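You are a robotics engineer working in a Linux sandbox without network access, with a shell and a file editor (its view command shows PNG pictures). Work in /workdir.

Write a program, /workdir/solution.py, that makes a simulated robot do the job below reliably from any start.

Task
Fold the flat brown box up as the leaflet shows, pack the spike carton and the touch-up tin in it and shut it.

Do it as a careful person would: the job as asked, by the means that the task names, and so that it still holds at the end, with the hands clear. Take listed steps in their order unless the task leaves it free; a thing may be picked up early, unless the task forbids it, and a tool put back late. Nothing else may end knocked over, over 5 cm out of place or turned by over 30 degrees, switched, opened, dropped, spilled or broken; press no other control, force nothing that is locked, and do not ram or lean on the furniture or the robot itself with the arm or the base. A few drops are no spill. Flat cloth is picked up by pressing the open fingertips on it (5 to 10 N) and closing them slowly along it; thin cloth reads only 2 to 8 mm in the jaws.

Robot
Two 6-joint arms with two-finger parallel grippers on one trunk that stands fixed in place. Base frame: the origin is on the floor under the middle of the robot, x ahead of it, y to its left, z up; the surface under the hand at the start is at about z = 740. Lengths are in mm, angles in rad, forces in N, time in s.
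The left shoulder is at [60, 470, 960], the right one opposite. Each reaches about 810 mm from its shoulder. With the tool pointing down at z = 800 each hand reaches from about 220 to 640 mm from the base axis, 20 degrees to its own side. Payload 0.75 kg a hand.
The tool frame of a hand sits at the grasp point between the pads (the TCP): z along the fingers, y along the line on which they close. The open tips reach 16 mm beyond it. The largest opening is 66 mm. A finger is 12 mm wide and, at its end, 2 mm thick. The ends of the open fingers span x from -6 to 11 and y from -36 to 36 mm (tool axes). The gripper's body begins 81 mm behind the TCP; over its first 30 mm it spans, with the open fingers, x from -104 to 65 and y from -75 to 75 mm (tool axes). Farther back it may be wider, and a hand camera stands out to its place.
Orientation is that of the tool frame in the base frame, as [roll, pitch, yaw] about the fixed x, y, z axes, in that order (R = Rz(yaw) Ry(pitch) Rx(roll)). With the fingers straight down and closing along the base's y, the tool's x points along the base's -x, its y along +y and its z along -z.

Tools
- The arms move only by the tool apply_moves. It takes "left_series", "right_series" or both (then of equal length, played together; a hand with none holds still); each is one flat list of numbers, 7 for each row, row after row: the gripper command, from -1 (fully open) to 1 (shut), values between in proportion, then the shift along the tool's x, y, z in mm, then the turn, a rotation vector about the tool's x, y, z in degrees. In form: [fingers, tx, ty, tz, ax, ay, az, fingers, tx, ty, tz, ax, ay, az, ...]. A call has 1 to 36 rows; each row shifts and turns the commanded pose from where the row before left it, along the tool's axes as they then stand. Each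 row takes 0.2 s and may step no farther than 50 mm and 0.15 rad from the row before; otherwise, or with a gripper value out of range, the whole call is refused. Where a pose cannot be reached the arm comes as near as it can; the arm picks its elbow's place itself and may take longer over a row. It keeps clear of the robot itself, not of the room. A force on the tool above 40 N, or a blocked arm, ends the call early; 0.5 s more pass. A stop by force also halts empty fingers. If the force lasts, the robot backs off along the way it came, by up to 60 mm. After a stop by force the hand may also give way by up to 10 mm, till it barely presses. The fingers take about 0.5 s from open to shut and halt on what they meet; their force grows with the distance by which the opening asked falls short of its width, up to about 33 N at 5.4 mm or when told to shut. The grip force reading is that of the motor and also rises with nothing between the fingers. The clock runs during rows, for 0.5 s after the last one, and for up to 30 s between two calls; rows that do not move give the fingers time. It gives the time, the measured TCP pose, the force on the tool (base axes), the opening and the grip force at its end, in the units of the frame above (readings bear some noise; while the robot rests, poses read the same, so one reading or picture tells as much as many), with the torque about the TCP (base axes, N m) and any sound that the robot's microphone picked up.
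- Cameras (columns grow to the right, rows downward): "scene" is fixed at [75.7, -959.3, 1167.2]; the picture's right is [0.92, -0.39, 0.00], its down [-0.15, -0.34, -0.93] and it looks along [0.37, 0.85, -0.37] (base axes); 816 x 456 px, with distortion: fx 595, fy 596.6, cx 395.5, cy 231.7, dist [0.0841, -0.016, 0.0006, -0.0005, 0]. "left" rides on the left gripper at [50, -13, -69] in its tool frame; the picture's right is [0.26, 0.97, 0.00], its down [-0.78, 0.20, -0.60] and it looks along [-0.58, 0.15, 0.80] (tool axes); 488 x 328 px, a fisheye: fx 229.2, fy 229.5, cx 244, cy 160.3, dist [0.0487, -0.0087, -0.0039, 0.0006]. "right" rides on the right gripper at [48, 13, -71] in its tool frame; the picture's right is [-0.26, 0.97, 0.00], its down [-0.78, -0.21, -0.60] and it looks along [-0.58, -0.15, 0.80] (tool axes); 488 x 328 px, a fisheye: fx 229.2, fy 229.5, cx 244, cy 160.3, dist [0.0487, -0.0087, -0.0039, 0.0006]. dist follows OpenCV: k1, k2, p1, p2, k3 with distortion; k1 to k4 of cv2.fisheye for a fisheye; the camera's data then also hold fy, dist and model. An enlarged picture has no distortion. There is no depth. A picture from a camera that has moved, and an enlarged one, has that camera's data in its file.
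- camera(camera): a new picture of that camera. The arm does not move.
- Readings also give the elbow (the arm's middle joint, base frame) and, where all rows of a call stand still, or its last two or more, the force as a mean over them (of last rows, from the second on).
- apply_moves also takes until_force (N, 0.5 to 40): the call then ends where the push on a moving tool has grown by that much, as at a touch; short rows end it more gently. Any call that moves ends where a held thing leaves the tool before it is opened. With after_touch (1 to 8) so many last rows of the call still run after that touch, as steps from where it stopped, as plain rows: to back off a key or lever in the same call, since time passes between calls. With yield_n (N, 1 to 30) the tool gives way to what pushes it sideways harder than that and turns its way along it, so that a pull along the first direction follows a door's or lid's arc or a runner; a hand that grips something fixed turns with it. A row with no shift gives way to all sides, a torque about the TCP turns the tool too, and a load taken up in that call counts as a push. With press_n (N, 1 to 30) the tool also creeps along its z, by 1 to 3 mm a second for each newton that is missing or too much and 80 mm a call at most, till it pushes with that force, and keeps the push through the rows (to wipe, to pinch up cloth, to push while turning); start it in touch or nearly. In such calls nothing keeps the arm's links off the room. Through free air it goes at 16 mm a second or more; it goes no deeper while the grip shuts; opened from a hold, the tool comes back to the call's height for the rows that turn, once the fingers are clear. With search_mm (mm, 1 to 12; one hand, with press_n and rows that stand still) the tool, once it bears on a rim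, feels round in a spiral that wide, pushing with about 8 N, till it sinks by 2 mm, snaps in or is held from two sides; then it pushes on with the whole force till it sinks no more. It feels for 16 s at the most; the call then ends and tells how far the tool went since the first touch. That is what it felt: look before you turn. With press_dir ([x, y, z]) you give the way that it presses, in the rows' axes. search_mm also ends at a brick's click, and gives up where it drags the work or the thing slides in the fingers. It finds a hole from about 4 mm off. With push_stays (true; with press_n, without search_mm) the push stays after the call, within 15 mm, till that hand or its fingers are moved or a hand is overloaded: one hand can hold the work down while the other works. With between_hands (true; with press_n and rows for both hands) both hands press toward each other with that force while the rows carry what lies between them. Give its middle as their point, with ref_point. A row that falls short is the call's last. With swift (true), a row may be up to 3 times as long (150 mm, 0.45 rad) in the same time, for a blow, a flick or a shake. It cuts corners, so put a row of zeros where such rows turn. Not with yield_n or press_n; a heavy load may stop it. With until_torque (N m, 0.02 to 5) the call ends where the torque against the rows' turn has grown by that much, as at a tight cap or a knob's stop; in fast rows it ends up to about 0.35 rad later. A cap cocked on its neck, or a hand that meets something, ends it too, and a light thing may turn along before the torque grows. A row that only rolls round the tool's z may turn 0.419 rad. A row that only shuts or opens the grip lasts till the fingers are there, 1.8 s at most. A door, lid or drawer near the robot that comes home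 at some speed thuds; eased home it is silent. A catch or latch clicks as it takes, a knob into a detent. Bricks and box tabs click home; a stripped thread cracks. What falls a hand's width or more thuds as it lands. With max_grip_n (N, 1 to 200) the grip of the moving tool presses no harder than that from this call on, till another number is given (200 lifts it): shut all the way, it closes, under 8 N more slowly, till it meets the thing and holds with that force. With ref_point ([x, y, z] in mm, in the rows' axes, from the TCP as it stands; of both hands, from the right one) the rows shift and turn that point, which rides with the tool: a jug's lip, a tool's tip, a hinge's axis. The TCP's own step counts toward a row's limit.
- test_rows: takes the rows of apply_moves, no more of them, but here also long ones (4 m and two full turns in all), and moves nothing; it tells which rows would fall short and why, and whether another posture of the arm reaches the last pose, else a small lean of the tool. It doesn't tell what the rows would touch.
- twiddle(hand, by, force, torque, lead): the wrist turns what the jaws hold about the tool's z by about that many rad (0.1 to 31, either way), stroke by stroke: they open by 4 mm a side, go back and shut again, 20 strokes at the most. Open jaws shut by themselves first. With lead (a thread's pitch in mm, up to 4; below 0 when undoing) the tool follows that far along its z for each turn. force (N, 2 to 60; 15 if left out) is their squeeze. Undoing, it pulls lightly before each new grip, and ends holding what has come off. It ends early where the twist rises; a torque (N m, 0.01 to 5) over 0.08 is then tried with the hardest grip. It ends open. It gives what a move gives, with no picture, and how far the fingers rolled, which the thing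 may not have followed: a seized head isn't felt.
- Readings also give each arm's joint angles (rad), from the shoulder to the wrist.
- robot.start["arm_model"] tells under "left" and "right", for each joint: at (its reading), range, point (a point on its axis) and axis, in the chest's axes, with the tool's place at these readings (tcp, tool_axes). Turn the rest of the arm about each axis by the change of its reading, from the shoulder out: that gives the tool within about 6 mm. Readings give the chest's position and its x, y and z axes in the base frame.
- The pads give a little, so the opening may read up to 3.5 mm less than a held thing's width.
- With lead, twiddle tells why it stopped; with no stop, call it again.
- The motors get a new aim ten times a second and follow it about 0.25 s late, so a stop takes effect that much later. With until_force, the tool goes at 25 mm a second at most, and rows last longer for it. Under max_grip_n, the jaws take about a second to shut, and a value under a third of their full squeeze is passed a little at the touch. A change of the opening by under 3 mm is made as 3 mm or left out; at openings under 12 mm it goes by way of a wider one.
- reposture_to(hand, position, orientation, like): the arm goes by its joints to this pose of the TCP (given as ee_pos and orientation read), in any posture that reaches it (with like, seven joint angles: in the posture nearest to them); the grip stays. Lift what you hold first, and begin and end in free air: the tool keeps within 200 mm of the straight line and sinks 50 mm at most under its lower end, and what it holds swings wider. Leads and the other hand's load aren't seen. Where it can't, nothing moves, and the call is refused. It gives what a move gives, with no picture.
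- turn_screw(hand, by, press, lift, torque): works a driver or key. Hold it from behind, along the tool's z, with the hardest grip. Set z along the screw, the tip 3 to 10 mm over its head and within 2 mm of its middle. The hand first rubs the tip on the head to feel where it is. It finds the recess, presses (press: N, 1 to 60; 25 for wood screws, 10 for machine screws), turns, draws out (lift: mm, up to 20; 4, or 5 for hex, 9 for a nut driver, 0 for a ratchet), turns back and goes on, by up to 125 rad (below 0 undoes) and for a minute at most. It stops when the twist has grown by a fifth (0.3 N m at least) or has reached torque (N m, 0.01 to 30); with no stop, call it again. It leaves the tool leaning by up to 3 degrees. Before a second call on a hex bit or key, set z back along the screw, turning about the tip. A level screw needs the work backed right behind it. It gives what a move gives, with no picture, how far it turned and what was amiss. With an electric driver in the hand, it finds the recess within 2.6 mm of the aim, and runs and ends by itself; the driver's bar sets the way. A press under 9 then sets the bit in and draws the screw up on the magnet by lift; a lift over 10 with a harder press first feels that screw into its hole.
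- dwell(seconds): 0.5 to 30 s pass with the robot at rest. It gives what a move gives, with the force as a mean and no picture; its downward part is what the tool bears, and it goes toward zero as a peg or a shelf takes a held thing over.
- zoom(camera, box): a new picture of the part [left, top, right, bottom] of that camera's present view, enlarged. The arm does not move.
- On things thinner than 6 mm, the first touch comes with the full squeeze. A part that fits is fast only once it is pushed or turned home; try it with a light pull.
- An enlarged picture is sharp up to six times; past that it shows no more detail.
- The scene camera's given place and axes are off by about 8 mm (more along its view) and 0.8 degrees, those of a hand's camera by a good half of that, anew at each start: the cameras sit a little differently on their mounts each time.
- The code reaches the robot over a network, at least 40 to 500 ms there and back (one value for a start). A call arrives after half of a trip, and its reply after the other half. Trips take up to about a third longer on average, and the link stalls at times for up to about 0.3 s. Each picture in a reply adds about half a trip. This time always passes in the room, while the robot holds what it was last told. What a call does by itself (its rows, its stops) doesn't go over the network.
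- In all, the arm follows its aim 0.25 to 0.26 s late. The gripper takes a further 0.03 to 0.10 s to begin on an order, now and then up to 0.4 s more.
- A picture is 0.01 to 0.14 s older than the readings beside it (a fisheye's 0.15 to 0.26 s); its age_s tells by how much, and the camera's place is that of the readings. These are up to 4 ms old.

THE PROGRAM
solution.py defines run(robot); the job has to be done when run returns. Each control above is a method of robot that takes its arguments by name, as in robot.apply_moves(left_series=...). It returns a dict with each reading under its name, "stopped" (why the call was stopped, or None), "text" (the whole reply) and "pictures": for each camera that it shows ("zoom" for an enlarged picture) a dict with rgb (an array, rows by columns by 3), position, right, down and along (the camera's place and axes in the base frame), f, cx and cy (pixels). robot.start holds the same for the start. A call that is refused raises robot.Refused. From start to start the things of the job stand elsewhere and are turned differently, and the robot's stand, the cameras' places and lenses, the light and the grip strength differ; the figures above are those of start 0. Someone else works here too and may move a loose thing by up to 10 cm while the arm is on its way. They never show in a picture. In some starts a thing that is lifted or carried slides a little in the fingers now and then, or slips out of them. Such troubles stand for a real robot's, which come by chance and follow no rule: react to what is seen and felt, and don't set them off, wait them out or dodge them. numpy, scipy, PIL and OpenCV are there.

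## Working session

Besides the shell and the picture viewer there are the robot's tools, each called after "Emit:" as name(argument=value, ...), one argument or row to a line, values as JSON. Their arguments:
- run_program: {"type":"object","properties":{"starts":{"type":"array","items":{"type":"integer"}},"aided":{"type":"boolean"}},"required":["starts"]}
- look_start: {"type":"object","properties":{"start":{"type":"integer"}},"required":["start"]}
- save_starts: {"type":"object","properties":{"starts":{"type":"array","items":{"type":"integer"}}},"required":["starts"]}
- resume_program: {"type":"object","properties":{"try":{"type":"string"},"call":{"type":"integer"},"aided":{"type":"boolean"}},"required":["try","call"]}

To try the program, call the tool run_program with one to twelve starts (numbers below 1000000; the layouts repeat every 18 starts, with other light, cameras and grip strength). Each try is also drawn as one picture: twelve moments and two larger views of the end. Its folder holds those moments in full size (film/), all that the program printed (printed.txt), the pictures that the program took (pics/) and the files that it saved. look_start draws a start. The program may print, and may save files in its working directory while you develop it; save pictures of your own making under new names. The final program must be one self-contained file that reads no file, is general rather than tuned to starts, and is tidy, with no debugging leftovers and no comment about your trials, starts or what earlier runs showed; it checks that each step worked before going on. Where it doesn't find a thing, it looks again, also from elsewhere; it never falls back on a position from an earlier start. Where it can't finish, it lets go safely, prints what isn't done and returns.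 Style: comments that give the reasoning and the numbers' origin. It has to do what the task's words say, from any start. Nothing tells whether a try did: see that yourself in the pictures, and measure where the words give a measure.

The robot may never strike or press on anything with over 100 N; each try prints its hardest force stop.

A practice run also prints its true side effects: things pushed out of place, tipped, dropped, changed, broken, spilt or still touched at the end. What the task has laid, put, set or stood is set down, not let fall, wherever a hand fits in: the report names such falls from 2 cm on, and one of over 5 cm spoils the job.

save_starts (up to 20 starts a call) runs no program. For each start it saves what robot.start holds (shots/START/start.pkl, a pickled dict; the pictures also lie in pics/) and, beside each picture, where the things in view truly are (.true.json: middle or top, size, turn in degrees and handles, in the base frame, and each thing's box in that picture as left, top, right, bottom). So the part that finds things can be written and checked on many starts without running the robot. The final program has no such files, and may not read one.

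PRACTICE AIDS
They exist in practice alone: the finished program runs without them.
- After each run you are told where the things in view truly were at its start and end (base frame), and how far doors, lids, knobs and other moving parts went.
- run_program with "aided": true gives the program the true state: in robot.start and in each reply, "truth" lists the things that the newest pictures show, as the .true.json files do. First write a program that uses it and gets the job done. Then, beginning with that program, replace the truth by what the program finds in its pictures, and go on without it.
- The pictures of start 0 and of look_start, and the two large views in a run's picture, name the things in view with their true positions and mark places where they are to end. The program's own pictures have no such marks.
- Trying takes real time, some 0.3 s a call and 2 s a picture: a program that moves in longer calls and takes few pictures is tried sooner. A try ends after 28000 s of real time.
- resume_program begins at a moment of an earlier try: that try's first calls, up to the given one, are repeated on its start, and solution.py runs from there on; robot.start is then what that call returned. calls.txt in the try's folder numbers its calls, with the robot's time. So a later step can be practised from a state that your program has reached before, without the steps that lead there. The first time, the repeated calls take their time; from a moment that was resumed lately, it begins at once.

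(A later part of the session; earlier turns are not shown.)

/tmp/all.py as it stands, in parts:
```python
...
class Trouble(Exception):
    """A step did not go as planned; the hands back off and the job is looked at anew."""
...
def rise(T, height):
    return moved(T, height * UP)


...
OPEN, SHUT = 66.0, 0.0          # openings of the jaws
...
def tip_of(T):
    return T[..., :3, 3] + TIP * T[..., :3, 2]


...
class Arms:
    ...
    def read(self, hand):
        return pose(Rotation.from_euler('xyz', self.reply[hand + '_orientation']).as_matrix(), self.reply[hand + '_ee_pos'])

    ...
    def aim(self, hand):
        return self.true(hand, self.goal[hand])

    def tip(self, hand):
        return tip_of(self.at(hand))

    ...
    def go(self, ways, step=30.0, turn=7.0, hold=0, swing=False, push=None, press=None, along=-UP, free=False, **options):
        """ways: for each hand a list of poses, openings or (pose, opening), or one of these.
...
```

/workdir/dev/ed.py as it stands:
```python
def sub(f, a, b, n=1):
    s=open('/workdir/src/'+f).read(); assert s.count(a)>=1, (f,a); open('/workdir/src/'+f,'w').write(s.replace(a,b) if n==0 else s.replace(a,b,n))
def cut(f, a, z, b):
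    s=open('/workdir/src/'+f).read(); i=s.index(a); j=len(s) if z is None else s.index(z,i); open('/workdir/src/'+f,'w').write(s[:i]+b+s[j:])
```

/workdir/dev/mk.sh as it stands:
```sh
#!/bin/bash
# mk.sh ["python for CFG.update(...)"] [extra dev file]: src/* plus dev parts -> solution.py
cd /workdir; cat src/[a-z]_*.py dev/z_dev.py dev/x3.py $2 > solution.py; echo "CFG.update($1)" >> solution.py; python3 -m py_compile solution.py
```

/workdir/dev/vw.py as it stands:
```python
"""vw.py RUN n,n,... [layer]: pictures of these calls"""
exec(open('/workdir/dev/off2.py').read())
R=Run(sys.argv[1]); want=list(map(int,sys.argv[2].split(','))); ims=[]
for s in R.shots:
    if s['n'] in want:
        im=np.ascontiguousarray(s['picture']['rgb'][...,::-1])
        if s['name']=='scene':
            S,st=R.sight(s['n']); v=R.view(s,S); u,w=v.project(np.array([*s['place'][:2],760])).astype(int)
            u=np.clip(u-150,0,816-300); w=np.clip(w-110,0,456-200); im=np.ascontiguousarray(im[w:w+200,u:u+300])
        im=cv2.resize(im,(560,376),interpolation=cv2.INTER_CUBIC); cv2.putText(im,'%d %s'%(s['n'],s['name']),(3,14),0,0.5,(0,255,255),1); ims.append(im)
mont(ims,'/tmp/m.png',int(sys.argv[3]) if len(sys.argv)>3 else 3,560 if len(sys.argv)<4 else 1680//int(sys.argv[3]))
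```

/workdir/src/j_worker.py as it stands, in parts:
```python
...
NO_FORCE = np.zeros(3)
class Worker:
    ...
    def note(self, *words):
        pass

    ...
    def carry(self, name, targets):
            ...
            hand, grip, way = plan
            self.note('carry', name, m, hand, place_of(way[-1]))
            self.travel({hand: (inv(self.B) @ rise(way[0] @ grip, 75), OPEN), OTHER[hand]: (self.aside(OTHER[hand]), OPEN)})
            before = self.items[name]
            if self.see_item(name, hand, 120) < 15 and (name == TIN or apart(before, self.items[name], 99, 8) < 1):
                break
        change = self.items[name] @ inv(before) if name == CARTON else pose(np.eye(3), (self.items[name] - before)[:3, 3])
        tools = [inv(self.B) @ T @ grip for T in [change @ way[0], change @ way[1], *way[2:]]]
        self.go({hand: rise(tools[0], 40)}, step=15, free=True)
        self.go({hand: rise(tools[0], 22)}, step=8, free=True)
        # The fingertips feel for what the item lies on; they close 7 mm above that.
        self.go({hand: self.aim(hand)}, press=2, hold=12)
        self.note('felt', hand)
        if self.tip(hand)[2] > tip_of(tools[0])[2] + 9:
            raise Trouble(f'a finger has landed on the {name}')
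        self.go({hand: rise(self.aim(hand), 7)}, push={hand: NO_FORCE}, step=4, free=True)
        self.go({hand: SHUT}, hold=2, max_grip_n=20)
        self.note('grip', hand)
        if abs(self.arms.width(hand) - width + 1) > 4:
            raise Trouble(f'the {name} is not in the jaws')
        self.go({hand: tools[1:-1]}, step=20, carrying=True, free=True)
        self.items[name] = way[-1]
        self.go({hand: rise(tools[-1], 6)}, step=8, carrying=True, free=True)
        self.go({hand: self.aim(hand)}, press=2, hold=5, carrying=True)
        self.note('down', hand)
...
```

View /tmp/m.png

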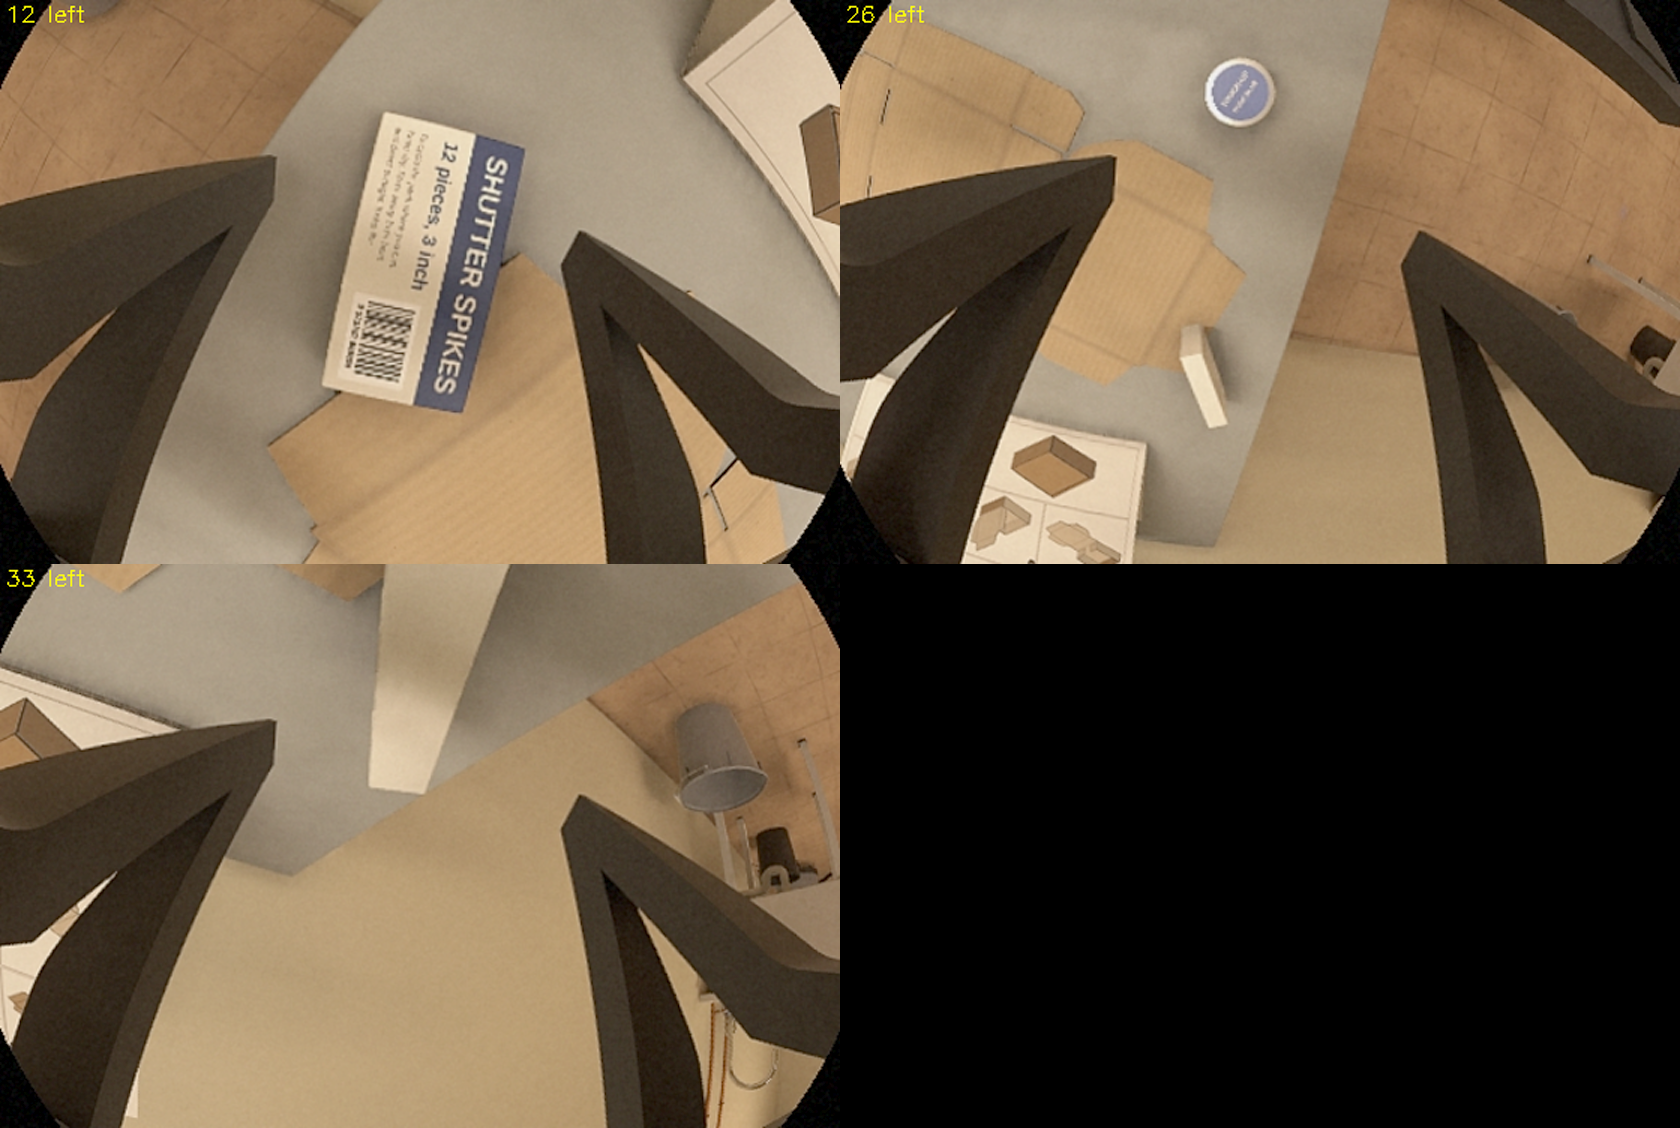

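```bash
cd /workdir && grep -A8 "==== touch" runs/082_start19/log.txt | cut -c1-200 | head -40; grep -A6 "==== spike" runs/082_start34/log.txt | cut -c1-200| head -16; python3 dev/vw.py 082_start19 465,486 2
```

```text
462 ==== touch-up tin  t=1041 real=1431
462 plan m=17 right | 
462 carry touch-up tin 17.3 R(-35,-310,194)(0,0,4) w66 f(2,1,0) (445,-9,30) | 
465 item touch-up tin (242,-293,0) | 
468 felt R(-167,-275,21)(-1,-1,0) w66 f(0,0,3) | 
468 trouble a finger has landed on the touch-up tin | 
483 item spike carton (384,-5,88) | 
483 item touch-up tin (245,-289,0) | 

483 ==== touch-up tin  t=1080 real=1472
483 plan m=17 right | 
483 carry touch-up tin 16.6 R(-57,-106,170)(1,-4,0) w66 f(5,4,-1) (446,-7,30) | 
486 item touch-up tin (243,-292,0) | 
489 felt R(-165,-276,20)(-1,0,0) w66 f(0,0,3) | 
489 trouble a finger has landed on the touch-up tin | 
504 item spike carton (384,-4,88) | 
504 item touch-up tin (245,-288,0) | 

504 ==== touch-up tin  t=1125 real=1519
504 plan m=17 right | 
504 carry touch-up tin 16.9 R(-60,-104,171)(-1,-1,1) w66 f(6,5,-1) (446,-6,30) | 
507 item touch-up tin (243,-292,0) | 
510 felt R(-164,-278,20)(0,-1,0) w66 f(1,0,3) | 
510 trouble a finger has landed on the touch-up tin | 
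525 item spike carton (384,-4,88) | 
525 item touch-up tin (246,-287,0) | 

525 ==== touch-up tin  t=1169 real=1565
525 plan m=17 right | 
525 carry touch-up tin 17.0 R(-59,-107,170)(1,-3,0) w66 f(5,4,-1) (446,-6,30) | 
528 item touch-up tin (243,-292,0) | 
531 felt R(-165,-278,20)(-1,-1,0) w66 f(-1,-1,3) | 
531 trouble a finger has landed on the touch-up tin | 
546 item spike carton (385,-4,88) | 
546 item touch-up tin (246,-287,0) | 
Traceback (most recent call last):
450 ==== spike carton  t=918 real=1219
450 plan m=13 right | 
450 carry spike carton 12.5 R(2,-203,163)(1,0,3) w66 f(1,0,-4) (431,-10,-91) | 
452 item spike carton (250,-318,-60) | 
455 felt R(-154,-296,20)(-1,-1,0) w66 f(1,1,3) | 
455 trouble a finger has landed on the spike carton | 
470 item spike carton (253,-316,-60) | 
--
470 ==== spike carton  t=951 real=1255
470 plan m=13 right | 
470 carry spike carton 12.5 R(-54,-103,171)(-1,-3,1) w66 f(6,5,0) (431,-9,-91) | 
473 item spike carton (252,-320,-60) | 
476 felt R(-153,-299,22)(-1,0,0) w66 f(1,-1,3) | 
476 trouble a finger has landed on the spike carton | 
491 item spike carton (253,-315,-60) | 
--
```

View /tmp/m.png

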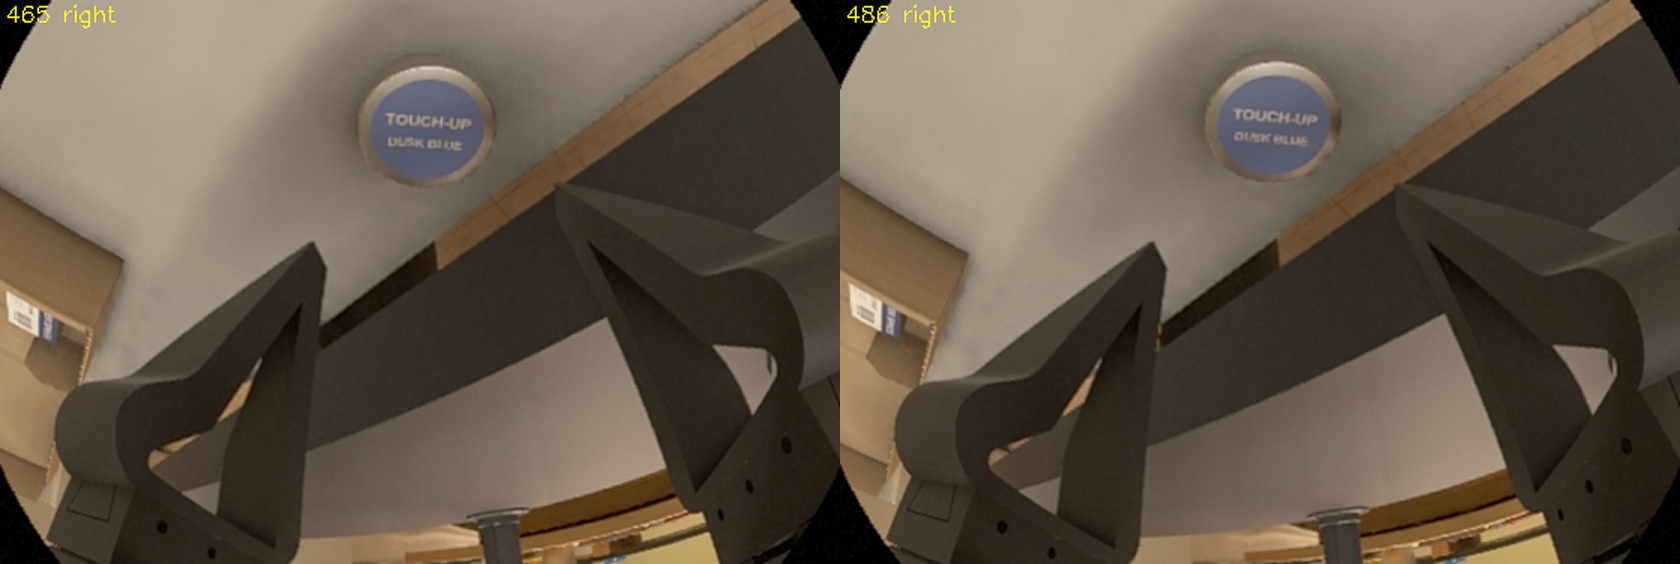

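```bash
cd /workdir && cat dev/ed.py && python3 - <<'E'
exec(open('dev/ed.py').read())
cut('j_worker.py', "        self.go({hand: rise(tools[0], 40)}, step=15, free=True)", "        self.go({hand: SHUT}, hold=2, max_grip_n=20)", """        self.go({hand: rise(tools[0], 32)}, step=15, free=True)
        self.go({hand: rise(tools[0], 4)}, step=6, hold=1)
        # The fingertips feel for what the item lies on, and close just above that.
        self.go({hand: self.aim(hand)}, press=3, hold=6)
        self.note('felt', hand)
        if self.tip(hand)[2] > tip_of(tools[0])[2] + 9:
            raise Trouble(f'a finger has landed on the {name}')
        self.go({hand: rise(self.aim(hand), 1)}, push={hand: NO_FORCE})
""")
E
sed -n '/def carry/,/def make_room/p' src/j_worker.py
```

```text
def sub(f, a, b, n=1):
    s=open('/workdir/src/'+f).read(); assert s.count(a)>=1, (f,a); open('/workdir/src/'+f,'w').write(s.replace(a,b) if n==0 else s.replace(a,b,n))
def cut(f, a, z, b):
    s=open('/workdir/src/'+f).read(); i=s.index(a); j=len(s) if z is None else s.index(z,i); open('/workdir/src/'+f,'w').write(s[:i]+b+s[j:])
    def carry(self, name, targets):
        """Takes an item to one of the targets (base frame) and sets it down."""
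        width = ITEM_WIDTH[name]
        for _ in range(3):
            m, plan = plan_carry(name, self.items[name], targets, self.obstacles(name))
            if not plan:
                raise Trouble(f'the {name} is out of reach')
            hand, grip, way = plan
            self.note('carry', name, m, hand, place_of(way[-1]))
            self.travel({hand: (inv(self.B) @ rise(way[0] @ grip, 75), OPEN), OTHER[hand]: (self.aside(OTHER[hand]), OPEN)})
            before = self.items[name]
            if self.see_item(name, hand, 120) < 15 and (name == TIN or apart(before, self.items[name], 99, 8) < 1):
                break
        change = self.items[name] @ inv(before) if name == CARTON else pose(np.eye(3), (self.items[name] - before)[:3, 3])
        tools = [inv(self.B) @ T @ grip for T in [change @ way[0], change @ way[1], *way[2:]]]
        self.go({hand: rise(tools[0], 32)}, step=15, free=True)
        self.go({hand: rise(tools[0], 4)}, step=6, hold=1)
        # The fingertips feel for what the item lies on, and close just above that.
        self.go({hand: self.aim(hand)}, press=3, hold=6)
        self.note('felt', hand)
        if self.tip(hand)[2] > tip_of(tools[0])[2] + 9:
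            raise Trouble(f'a finger has landed on the {name}')
        self.go({hand: rise(self.aim(hand), 1)}, push={hand: NO_FORCE})
        self.go({hand: SHUT}, hold=2, max_grip_n=20)
        self.note('grip', hand)
        if abs(self.arms.width(hand) - width + 1) > 4:
            raise Trouble(f'the {name} is not in the jaws')
        self.go({hand: tools[1:-1]}, step=20, carrying=True, free=True)
        self.items[name] = way[-1]
        self.go({hand: rise(tools[-1], 6)}, step=8, carrying=True, free=True)
        self.go({hand: self.aim(hand)}, press=2, hold=5, carrying=True)
        self.note('down', hand)
        self.go({hand: [min(width + 10, OPEN)] * 2}, push={hand: NO_FORCE}, max_grip_n=200)
        self.go({hand: rise(self.aim(hand), 80)}, step=12, hold=1)
        self.see_item(name, hand, 60)

    def make_room(self, first):
```

```bash
cd /workdir && python3 - <<'E'
exec(open('dev/ed.py').read())
sub('j_worker.py', "self.go({hand: rise(tools[-1], 6)}, step=8, carrying=True, free=True)\n        self.go({hand: self.aim(hand)}, press=2, hold=5, carrying=True)", "self.go({hand: rise(tools[-1], 3)}, step=8, carrying=True)\n        self.go({hand: self.aim(hand)}, press=3, hold=5, carrying=True)")
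E
dev/mk.sh "truth=True"
```

```text
(no output)
```

Emit:
run_program(
  starts=[1,2,6,7,9,11,12,15,16,17,18,21],
  aided=true,
)

```text
start 1: the program ran to its end; ended at 141 s after 84 calls; force stops 0; side effects: none; picture: runs/083_start1/film.png
truly, at the start (base frame, mm): flat brown box middle [442.0, -162.0, 741.0], turned -18.0 degrees; spike carton middle [582.0, 164.0, 752.0], turned -159.0 degrees; flat brown box inside top [443.0, -161.0, 743.0], turned -18.0 degrees; touch-up tin middle [325.0, 137.0, 750.0], turned 159.0 degrees; flat brown box left side middle [335.0, -127.0, 741.0], turned to -0.0 degrees (shut 90.0, open 0.0); flat brown box left front ear middle [301.0, -229.0, 741.0], turned to -0.0 degrees (shut 90.0, open 0.0); flat brown box front wall middle [408.0, -265.0, 741.0], turned to -0.0 degrees (shut 90.0, open 0.0); flat brown box wall top middle [399.0, -293.0, 741.0], turned to 0.0 degrees (shut 90.0, open 0.0); flat brown box inner wall middle [390.0, -321.0, 741.0], turned to 0.0 degrees (shut 90.0, open 0.0); flat brown box left back ear middle [368.0, -25.0, 741.0], turned to 0.0 degrees (shut 90.0, open 0.0); flat brown box back wall middle [476.0, -59.0, 741.0], turned to 0.0 degrees (shut 90.0, open 0.0); flat brown box right side middle [550.0, -197.0, 741.0], turned to 0.0 degrees (shut 90.0, open 0.0); flat brown box right front ear middle [516.0, -300.0, 741.0], turned to 0.0 degrees (shut 90.0, open 0.0); flat brown box right back ear middle [583.0, -95.0, 741.0], turned to 0.0 degrees (shut 90.0, open 0.0); flat brown box left lid wing middle [412.0, 74.0, 741.0], turned to 0.0 degrees (shut 90.0, open 0.0); flat brown box lid middle [508.0, 39.0, 741.0], turned to 0.0 degrees (shut 90.0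, open 0.0)
truly, at the end (base frame, mm): flat brown box middle [443.0, -157.0, 741.0], turned -17.0 degrees; spike carton middle [581.0, 169.0, 767.0], turned -160.0 degrees; flat brown box inside top [444.0, -156.0, 743.0], turned -17.0 degrees; touch-up tin middle [325.0, 137.0, 750.0], turned 159.0 degrees; flat brown box left side middle [335.0, -124.0, 741.0], turned to -0.0 degrees (shut 90.0, open 0.0); flat brown box left lid wing middle [409.0, 78.0, 742.0], turned to -0.0 degrees (shut 90.0, open 0.0); flat brown box left front ear middle [304.0, -227.0, 742.0], turned to 0.0 degrees (shut 90.0, open 0.0); flat brown box left back ear middle [367.0, -21.0, 742.0], turned to 0.0 degrees (shut 90.0, open 0.0); flat brown box front wall middle [412.0, -261.0, 742.0], turned to 0.0 degrees (shut 90.0, open 0.0); flat brown box back wall middle [475.0, -54.0, 741.0], turned to -0.0 degrees (shut 90.0, open 0.0); flat brown box wall top middle [403.0, -289.0, 742.0], turned to 0.0 degrees (shut 90.0, open 0.0); flat brown box lid middle [506.0, 45.0, 742.0], turned to 0.0 degrees (shut 90.0, open 0.0); flat brown box inner wall middle [394.0, -318.0, 742.0], turned to 0.0 degrees (shut 90.0, open 0.0); flat brown box lid flap middle [535.0, 139.0, 742.0], turned to -0.1 degrees (shut 90.0, open 0.0); flat brown box right side middle [552.0, -191.0, 742.0], turned to 0.1 degrees (shut 90.0, open 0.0); flat brown box right front ear middle [520.0, -293.0, 742.0], turned to 0.0 degrees (shut 90.0, open 0.0)
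truly, parts that move: flat brown box left side turns from 90 (shut) to 0 (open) degrees: -0 at the start, -0 to -0 on the way, -0 at the end; flat brown box left front ear turns from 90 (shut) to 0 (open) degrees: -0 at the start, -0 to -0 on the way, 0 at the end; flat brown box front wall turns from 90 (shut) to 0 (open) degrees: -0 at the start, -0 to -0 on the way, 0 at the end; flat brown box wall top turns from 90 (shut) to 0 (open) degrees: 0 at the start, 0 to 0 on the way, 0 at the end; flat brown box inner wall turns from 90 (shut) to 0 (open) degrees: 0 at the start, 0 to 0 on the way, 0 at the end; flat brown box left back ear turns from 90 (shut) to 0 (open) degrees: 0 at the start, 0 to 0 on the way, 0 at the end; flat brown box back wall turns from 90 (shut) to 0 (open) degrees: 0 at the start, 0 to 0 on the way, -0 at the end; flat brown box right side turns from 90 (shut) to 0 (open) degrees: 0 at the start, 0 to 0.1 on the way, 0.1 at the end

start 2: the program ran to its end; ended at 978 s after 509 calls; force stops 0; side effects: none; picture: runs/083_start2/film.png
truly, at the start (base frame, mm): flat brown box middle [415.0, -198.0, 741.0], turned 19.0 degrees; spike carton middle [338.0, 221.0, 750.0], turned -23.0 degrees; flat brown box inside top [415.0, -197.0, 743.0], turned 19.0 degrees; touch-up tin middle [308.0, 45.0, 753.0], turned 28.0 degrees; flat brown box lid flap middle [317.0, 95.0, 741.0], turned to 0.0 degrees (shut 90.0, open 0.0); flat brown box left side middle [308.0, -234.0, 741.0], turned to 0.0 degrees (shut 90.0, open 0.0); flat brown box lid middle [348.0, 2.0, 741.0], turned to -0.0 degrees (shut 90.0, open 0.0); flat brown box right lid wing middle [444.0, 38.0, 741.0], turned to 0.0 degrees (shut 90.0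, open 0.0); flat brown box left back ear middle [274.0, -132.0, 741.0], turned to 0.0 degrees (shut 90.0, open 0.0); flat brown box left front ear middle [342.0, -336.0, 741.0], turned to 0.0 degrees (shut 90.0, open 0.0); flat brown box back wall middle [381.0, -96.0, 741.0], turned to -0.0 degrees (shut 90.0, open 0.0); flat brown box front wall middle [450.0, -301.0, 741.0], turned to 0.0 degrees (shut 90.0, open 0.0); flat brown box left lid wing middle [250.0, -27.0, 741.0], turned to 0.0 degrees (shut 90.0, open 0.0); flat brown box wall top middle [459.0, -329.0, 741.0], turned to 0.0 degrees (shut 90.0, open 0.0); flat brown box right side middle [523.0, -162.0, 742.0], turned to -0.0 degrees (shut 90.0, open 0.0); flat brown box inner wall middle [469.0, -357.0, 741.0], turned to 0.0 degrees (shut 90.0, open 0.0)
truly, at the end (base frame, mm): flat brown box middle [410.0, -18.0, 741.0], turned -3.0 degrees; blue spike middle [501.0, -505.0, 785.0], turned -90.0 degrees; flat brown box wall top middle [407.0, -97.0, 795.0], turned to 88.7 degrees (shut 90.0, open 0.0); blue spike middle [551.0, -505.0, 785.0], turned -90.0 degrees; flat brown box front wall middle [407.0, -100.0, 768.0], turned to 89.5 degrees (shut 90.0, open 0.0); flat brown box inner wall middle [407.0, -93.0, 769.0], turned to 90.5 degrees (shut 90.0, open 0.0); blue spike middle [603.0, -505.0, 785.0], turned -90.0 degrees; drilled block middle [578.0, -505.0, 760.0], turned -90.0 degrees; flat brown box back wall middle [414.0, 64.0, 768.0], turned to 87.8 degrees (shut 90.0, open 0.0); flat brown box left back ear middle [357.0, 63.0, 768.0], turned to 89.5 degrees (shut 90.0, open 0.0); flat brown box lid middle [411.0, -11.0, 791.0], turned to 94.6 degrees (shut 90.0, open 0.0); blue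 spike middle [657.0, -505.0, 785.0], turned -90.0 degrees; flat brown box left side middle [324.0, -14.0, 768.0], turned to 89.7 degrees (shut 90.0, open 0.0); flat brown box left lid wing middle [332.0, -10.0, 771.0], turned to 98.0 degrees (shut 90.0, open 0.0); flat brown box right side middle [497.0, -22.0, 768.0], turned to 89.7 degrees (shut 90.0, open 0.0); leaflet middle [761.0, -137.0, 873.0], turned -85.0 degrees
truly, parts that move: flat brown box lid flap turns from 90 (shut) to 0 (open) degrees: 0 at the start, 0 to 116.7 on the way, 85.2 at the end; flat brown box left side turns from 90 (shut) to 0 (open) degrees: 0 at the start, 0 to 160.8 on the way, 89.7 at the end; flat brown box lid turns from 90 (shut) to 0 (open) degrees: -0 at the start, -1.3 to 94.7 on the way, 94.6 at the end; flat brown box right lid wing turns from 90 (shut) to 0 (open) degrees: 0 at the start, 0 to 172 on the way, 99.1 at the end; flat brown box left back ear turns from 90 (shut) to 0 (open) degrees: 0 at the start, -77.6 to 141.8 on the way, 89.5 at the end; flat brown box left front ear turns from 90 (shut) to 0 (open) degrees: 0 at the start, -77.6 to 137.4 on the way, 89.6 at the end; flat brown box back wall turns from 90 (shut) to 0 (open) degrees: -0 at the start, -1.6 to 90.5 on the way, 87.8 at the end; flat brown box front wall turns from 90 (shut) to 0 (open) degrees: 0 at the start, -0.2 to 91.6 on the way, 89.5 at the end

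start 6: the program ran to its end; ended at 940 s after 478 calls; force stops 0; side effects: none; picture: runs/083_start6/film.png
truly, at the start (base frame, mm): flat brown box middle [457.0, -54.0, 742.0], turned 16.0 degrees; spike carton middle [315.0, 187.0, 753.0], turned -82.0 degrees; flat brown box inside top [456.0, -52.0, 743.0], turned 16.0 degrees; touch-up tin middle [631.0, 266.0, 750.0], turned 34.0 degrees; flat brown box left side middle [348.0, -86.0, 741.0], turned to 0.0 degrees (shut 90.0, open 0.0); flat brown box left back ear middle [318.0, 17.0, 741.0], turned to 0.0 degrees (shut 90.0, open 0.0); flat brown box left front ear middle [379.0, -189.0, 741.0], turned to 0.0 degrees (shut 90.0, open 0.0); flat brown box back wall middle [426.0, 50.0, 741.0], turned to -0.0 degrees (shut 90.0, open 0.0); flat brown box left lid wing middle [298.0, 123.0, 741.0], turned to 0.0 degrees (shut 90.0, open 0.0); flat brown box front wall middle [487.0, -158.0, 741.0], turned to 0.0 degrees (shut 90.0, open 0.0); flat brown box lid middle [397.0, 149.0, 741.0], turned to 0.0 degrees (shut 90.0, open 0.0); flat brown box wall top middle [496.0, -186.0, 741.0], turned to 0.0 degrees (shut 90.0, open 0.0); flat brown box inner wall middle [504.0, -215.0, 741.0], turned to 0.0 degrees (shut 90.0, open 0.0); flat brown box right side middle [565.0, -22.0, 742.0], turned to -0.0 degrees (shut 90.0, open 0.0); flat brown box right back ear middle [535.0, 81.0, 742.0], turned to 0.0 degrees (shut 90.0, open 0.0)
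truly, at the end (base frame, mm): flat brown box middle [409.0, -18.0, 741.0], turned -1.0 degrees; blue spike middle [551.0, -455.0, 785.0], turned -90.0 degrees; flat brown box wall top middle [408.0, -96.0, 795.0], turned to 88.7 degrees (shut 90.0, open 0.0); flat brown box front wall middle [408.0, -99.0, 768.0], turned to 89.5 degrees (shut 90.0, open 0.0); blue spike middle [601.0, -455.0, 785.0], turned -90.0 degrees; flat brown box inner wall middle [408.0, -92.0, 769.0], turned to 90.5 degrees (shut 90.0, open 0.0); flat brown box back wall middle [410.0, 65.0, 768.0], turned to 87.8 degrees (shut 90.0, open 0.0); flat brown box left back ear middle [353.0, 62.0, 768.0], turned to 89.5 degrees (shut 90.0, open 0.0); drilled block middle [628.0, -455.0, 760.0], turned -90.0 degrees; blue spike middle [653.0, -455.0, 785.0], turned -90.0 degrees; flat brown box lid middle [409.0, -11.0, 791.0], turned to 94.7 degrees (shut 90.0, open 0.0); flat brown box left side middle [322.0, -16.0, 768.0], turned to 89.7 degrees (shut 90.0, open 0.0); flat brown box left lid wing middle [330.0, -12.0, 771.0], turned to 97.9 degrees (shut 90.0, open 0.0); flat brown box right side middle [496.0, -19.0, 768.0], turned to 89.7 degrees (shut 90.0, open 0.0); blue spike middle [707.0, -455.0, 785.0], turned -90.0 degrees
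truly, parts that move: flat brown box left side turns from 90 (shut) to 0 (open) degrees: 0 at the start, 0 to 160.6 on the way, 89.7 at the end; flat brown box left back ear turns from 90 (shut) to 0 (open) degrees: 0 at the start, -76.7 to 141.2 on the way, 89.5 at the end; flat brown box left front ear turns from 90 (shut) to 0 (open) degrees: 0 at the start, -76.7 to 137.8 on the way, 89.6 at the end; flat brown box back wall turns from 90 (shut) to 0 (open) degrees: -0 at the start, -1.6 to 90.5 on the way, 87.8 at the end; flat brown box left lid wing turns from 90 (shut) to 0 (open) degrees: 0 at the start, 0 to 172 on the way, 97.9 at the end; flat brown box front wall turns from 90 (shut) to 0 (open) degrees: 0 at the start, -0.4 to 90.8 on the way, 89.5 at the end; flat brown box lid turns from 90 (shut) to 0 (open) degrees: 0 at the start, -1 to 94.7 on the way, 94.7 at the end; flat brown box wall top turns from 90 (shut) to 0 (open) degrees: 0 at the start, -1.1 to 98.4 on the way, 88.7 at the end

start 7: the program ran to its end; ended at 137 s after 89 calls; force stops 0; side effects: kit box right dust is still touched; picture: runs/083_start7/film.png
truly, at the start (base frame, mm): flat brown box middle [457.0, -117.0, 742.0], turned 137.0 degrees; spike carton middle [465.0, 167.0, 750.0], turned 102.0 degrees; flat brown box inside top [456.0, -118.0, 743.0], turned 137.0 degrees; touch-up tin middle [336.0, 133.0, 750.0], turned -59.0 degrees; flat brown box right front ear middle [448.0, 39.0, 742.0], turned to -0.0 degrees (shut 90.0, open 0.0); flat brown box right side middle [374.0, -40.0, 742.0], turned to -0.0 degrees (shut 90.0, open 0.0); flat brown box right back ear middle [301.0, -118.0, 742.0], turned to -0.0 degrees (shut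 90.0, open 0.0); flat brown box wall top middle [551.0, -16.0, 742.0], turned to -0.0 degrees (shut 90.0, open 0.0); flat brown box inner wall middle [571.0, 5.0, 742.0], turned to 0.0 degrees (shut 90.0, open 0.0); flat brown box front wall middle [531.0, -38.0, 742.0], turned to 0.0 degrees (shut 90.0, open 0.0); flat brown box back wall middle [383.0, -196.0, 742.0], turned to -0.1 degrees (shut 90.0, open 0.0); flat brown box right lid wing middle [235.0, -204.0, 741.0], turned to -0.0 degrees (shut 90.0, open 0.0); flat brown box lid middle [312.0, -271.0, 741.0], turned to 0.1 degrees (shut 90.0, open 0.0); flat brown box left back ear middle [466.0, -273.0, 742.0], turned to -0.0 degrees (shut 90.0, open 0.0); flat brown box left side middle [539.0, -194.0, 742.0], turned to -0.0 degrees (shut 90.0, open 0.0); flat brown box left lid wing middle [385.0, -344.0, 741.0], turned to -0.0 degrees (shut 90.0, open 0.0)
truly, at the end (base frame, mm): flat brown box middle [371.0, 63.0, 790.0], turned 156.0 degrees; spike carton middle [529.0, 202.0, 750.0], turned 90.0 degrees; flat brown box inside top [371.0, 61.0, 791.0], turned 156.0 degrees; touch-up tin middle [261.0, 257.0, 750.0], turned -58.0 degrees; flat brown box right side middle [274.0, 105.0, 829.0], turned to 0.0 degrees (shut 90.0, open 0.0); flat brown box right front ear middle [318.0, 204.0, 830.0], turned to 1.1 degrees (shut 90.0, open 0.0); flat brown box lid middle [288.0, -131.0, 794.0], turned to 1.7 degrees (shut 90.0, open 0.0); flat brown box front wall middle [415.0, 162.0, 790.0], turned to 0.0 degrees (shut 90.0, open 0.0); flat brown box back wall middle [328.0, -37.0, 790.0], turned to 1.5 degrees (shut 90.0, open 0.0); flat brown box wall top middle [427.0, 189.0, 790.0], turned to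 0.7 degrees (shut 90.0, open 0.0); flat brown box left lid wing middle [375.0, -173.0, 758.0], turned to 0.2 degrees (shut 90.0, open 0.0); flat brown box right lid wing middle [199.0, -96.0, 830.0], turned to 1.4 degrees (shut 90.0, open 0.0); flat brown box lid flap middle [250.0, -222.0, 799.0], turned to 0.5 degrees (shut 90.0, open 0.0); flat brown box right back ear middle [231.0, 7.0, 829.0], turned to 0.0 degrees (shut 90.0, open 0.0); flat brown box inner wall middle [439.0, 216.0, 791.0], turned to 0.1 degrees (shut 90.0, open 0.0); flat brown box left back ear middle [425.0, -78.0, 750.0], turned to 0.8 degrees (shut 90.0, open 0.0)
truly, parts that move: flat brown box right front ear turns from 90 (shut) to 0 (open) degrees: -0 at the start, -1.4 to 1.4 on the way, 1.1 at the end; flat brown box right side turns from 90 (shut) to 0 (open) degrees: -0 at the start, -0 to 0.1 on the way, 0 at the end; flat brown box right back ear turns from 90 (shut) to 0 (open) degrees: -0 at the start, -0 to -0 on the way, 0 at the end; flat brown box wall top turns from 90 (shut) to 0 (open) degrees: -0 at the start, -0 to 1.1 on the way, 0.7 at the end; flat brown box inner wall turns from 90 (shut) to 0 (open) degrees: 0 at the start, 0 to 0.1 on the way, 0.1 at the end; flat brown box front wall turns from 90 (shut) to 0 (open) degrees: 0 at the start, -0.1 to 0 on the way, 0 at the end; flat brown box back wall turns from 90 (shut) to 0 (open) degrees: -0.1 at the start, -0.1 to 1.5 on the way, 1.5 at the end; flat brown box right lid wing turns from 90 (shut) to 0 (open) degrees: -0 at the start, -0 to 1.4 on the way, 1.4 at the end

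start 9: the program ran to its end; ended at 1088 s after 505 calls; force stops 0; side effects: none; picture: runs/083_start9/film.png
truly, at the start (base frame, mm): flat brown box middle [413.0, -128.0, 742.0], turned -146.0 degrees; spike carton middle [411.0, 212.0, 750.0], turned -16.0 degrees; flat brown box inside top [413.0, -130.0, 743.0], turned -146.0 degrees; touch-up tin middle [294.0, 108.0, 750.0], turned 169.0 degrees; flat brown box right side middle [318.0, -191.0, 742.0], turned to -0.0 degrees (shut 90.0, open 0.0); flat brown box right front ear middle [259.0, -101.0, 742.0], turned to -0.0 degrees (shut 90.0, open 0.0); flat brown box front wall middle [353.0, -38.0, 742.0], turned to 0.0 degrees (shut 90.0, open 0.0); flat brown box wall top middle [336.0, -13.0, 742.0], turned to -0.0 degrees (shut 90.0, open 0.0); flat brown box right back ear middle [378.0, -280.0, 742.0], turned to -0.0 degrees (shut 90.0, open 0.0); flat brown box inner wall middle [320.0, 12.0, 742.0], turned to 0.0 degrees (shut 90.0, open 0.0); flat brown box back wall middle [472.0, -218.0, 742.0], turned to -0.1 degrees (shut 90.0, open 0.0); flat brown box left side middle [507.0, -65.0, 742.0], turned to -0.0 degrees (shut 90.0, open 0.0); flat brown box left front ear middle [447.0, 24.0, 742.0], turned to -0.0 degrees (shut 90.0, open 0.0); flat brown box left back ear middle [566.0, -155.0, 742.0], turned to -0.0 degrees (shut 90.0, open 0.0); flat brown box right lid wing middle [446.0, -364.0, 741.0], turned to -0.0 degrees (shut 90.0, open 0.0); flat brown box lid middle [529.0, -304.0, 741.0], turned to 0.1 degrees (shut 90.0, open 0.0)
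truly, at the end (base frame, mm): flat brown box middle [404.0, 24.0, 741.0], turned -178.0 degrees; blue spike middle [501.0, -505.0, 785.0], turned -90.0 degrees; blue spike middle [551.0, -505.0, 785.0], turned -90.0 degrees; flat brown box wall top middle [402.0, 102.0, 794.0], turned to 90.6 degrees (shut 90.0, open 0.0); flat brown box front wall middle [402.0, 105.0, 768.0], turned to 89.5 degrees (shut 90.0, open 0.0); flat brown box right front ear middle [345.0, 100.0, 768.0], turned to 89.6 degrees (shut 90.0, open 0.0); blue spike middle [603.0, -505.0, 785.0], turned -90.0 degrees; drilled block middle [578.0, -505.0, 760.0], turned -90.0 degrees; flat brown box back wall middle [407.0, -59.0, 768.0], turned to 87.8 degrees (shut 90.0, open 0.0); blue spike middle [657.0, -505.0, 785.0], turned -90.0 degrees; flat brown box lid middle [405.0, 17.0, 791.0], turned to 94.6 degrees (shut 90.0, open 0.0); flat brown box right side middle [318.0, 21.0, 768.0], turned to 89.8 degrees (shut 90.0, open 0.0); flat brown box right lid wing middle [326.0, 17.0, 771.0], turned to 98.9 degrees (shut 90.0, open 0.0); flat brown box left side middle [491.0, 26.0, 768.0], turned to 89.7 degrees (shut 90.0, open 0.0)
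truly, parts that move: flat brown box right side turns from 90 (shut) to 0 (open) degrees: -0 at the start, -0 to 160.9 on the way, 89.8 at the end; flat brown box right front ear turns from 90 (shut) to 0 (open) degrees: -0 at the start, -78 to 139.4 on the way, 89.6 at the end; flat brown box front wall turns from 90 (shut) to 0 (open) degrees: 0 at the start, -1 to 91.2 on the way, 89.5 at the end; flat brown box wall top turns from 90 (shut) to 0 (open) degrees: -0 at the start, -1.4 to 98.5 on the way, 90.6 at the end; flat brown box right back ear turns from 90 (shut) to 0 (open) degrees: -0 at the start, -77.9 to 140.1 on the way, 89.5 at the end; flat brown box inner wall turns from 90 (shut) to 0 (open) degrees: 0 at the start, -1.4 to 109.6 on the way, 88.7 at the end; flat brown box back wall turns from 90 (shut) to 0 (open) degrees: -0.1 at the start, -1.6 to 90.5 on the way, 87.8 at the end; flat brown box left side turns from 90 (shut) to 0 (open) degrees: -0 at the start, -0 to 161.1 on the way, 89.7 at the end

start 11: the program ran to its end; ended at 1057 s after 520 calls; force stops 1, the hardest at 40 N; side effects: none; picture: runs/083_start11/film.png
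truly, at the start (base frame, mm): flat brown box middle [312.0, -172.0, 742.0], turned 7.0 degrees; spike carton middle [496.0, 125.0, 750.0], turned 173.0 degrees; flat brown box inside top [312.0, -170.0, 743.0], turned 7.0 degrees; touch-up tin middle [405.0, 221.0, 750.0], turned 28.0 degrees; flat brown box lid flap middle [274.0, 136.0, 741.0], turned to -0.0 degrees (shut 90.0, open 0.0); flat brown box right lid wing middle [388.0, 53.0, 741.0], turned to -0.0 degrees (shut 90.0, open 0.0); flat brown box lid middle [286.0, 38.0, 741.0], turned to 0.1 degrees (shut 90.0, open 0.0); flat brown box left lid wing middle [184.0, 29.0, 741.0], turned to -0.0 degrees (shut 90.0, open 0.0); flat brown box back wall middle [299.0, -64.0, 742.0], turned to -0.1 degrees (shut 90.0, open 0.0); flat brown box right back ear middle [411.0, -52.0, 742.0], turned to -0.0 degrees (shut 90.0, open 0.0); flat brown box left side middle [199.0, -186.0, 742.0], turned to -0.0 degrees (shut 90.0, open 0.0); flat brown box front wall middle [325.0, -279.0, 742.0], turned to 0.0 degrees (shut 90.0, open 0.0); flat brown box right side middle [424.0, -158.0, 742.0], turned to -0.0 degrees (shut 90.0, open 0.0); flat brown box wall top middle [328.0, -309.0, 742.0], turned to -0.0 degrees (shut 90.0, open 0.0); flat brown box left back ear middle [187.0, -79.0, 742.0], turned to -0.0 degrees (shut 90.0, open 0.0); flat brown box left front ear middle [213.0, -292.0, 742.0], turned to -0.0 degrees (shut 90.0, open 0.0)
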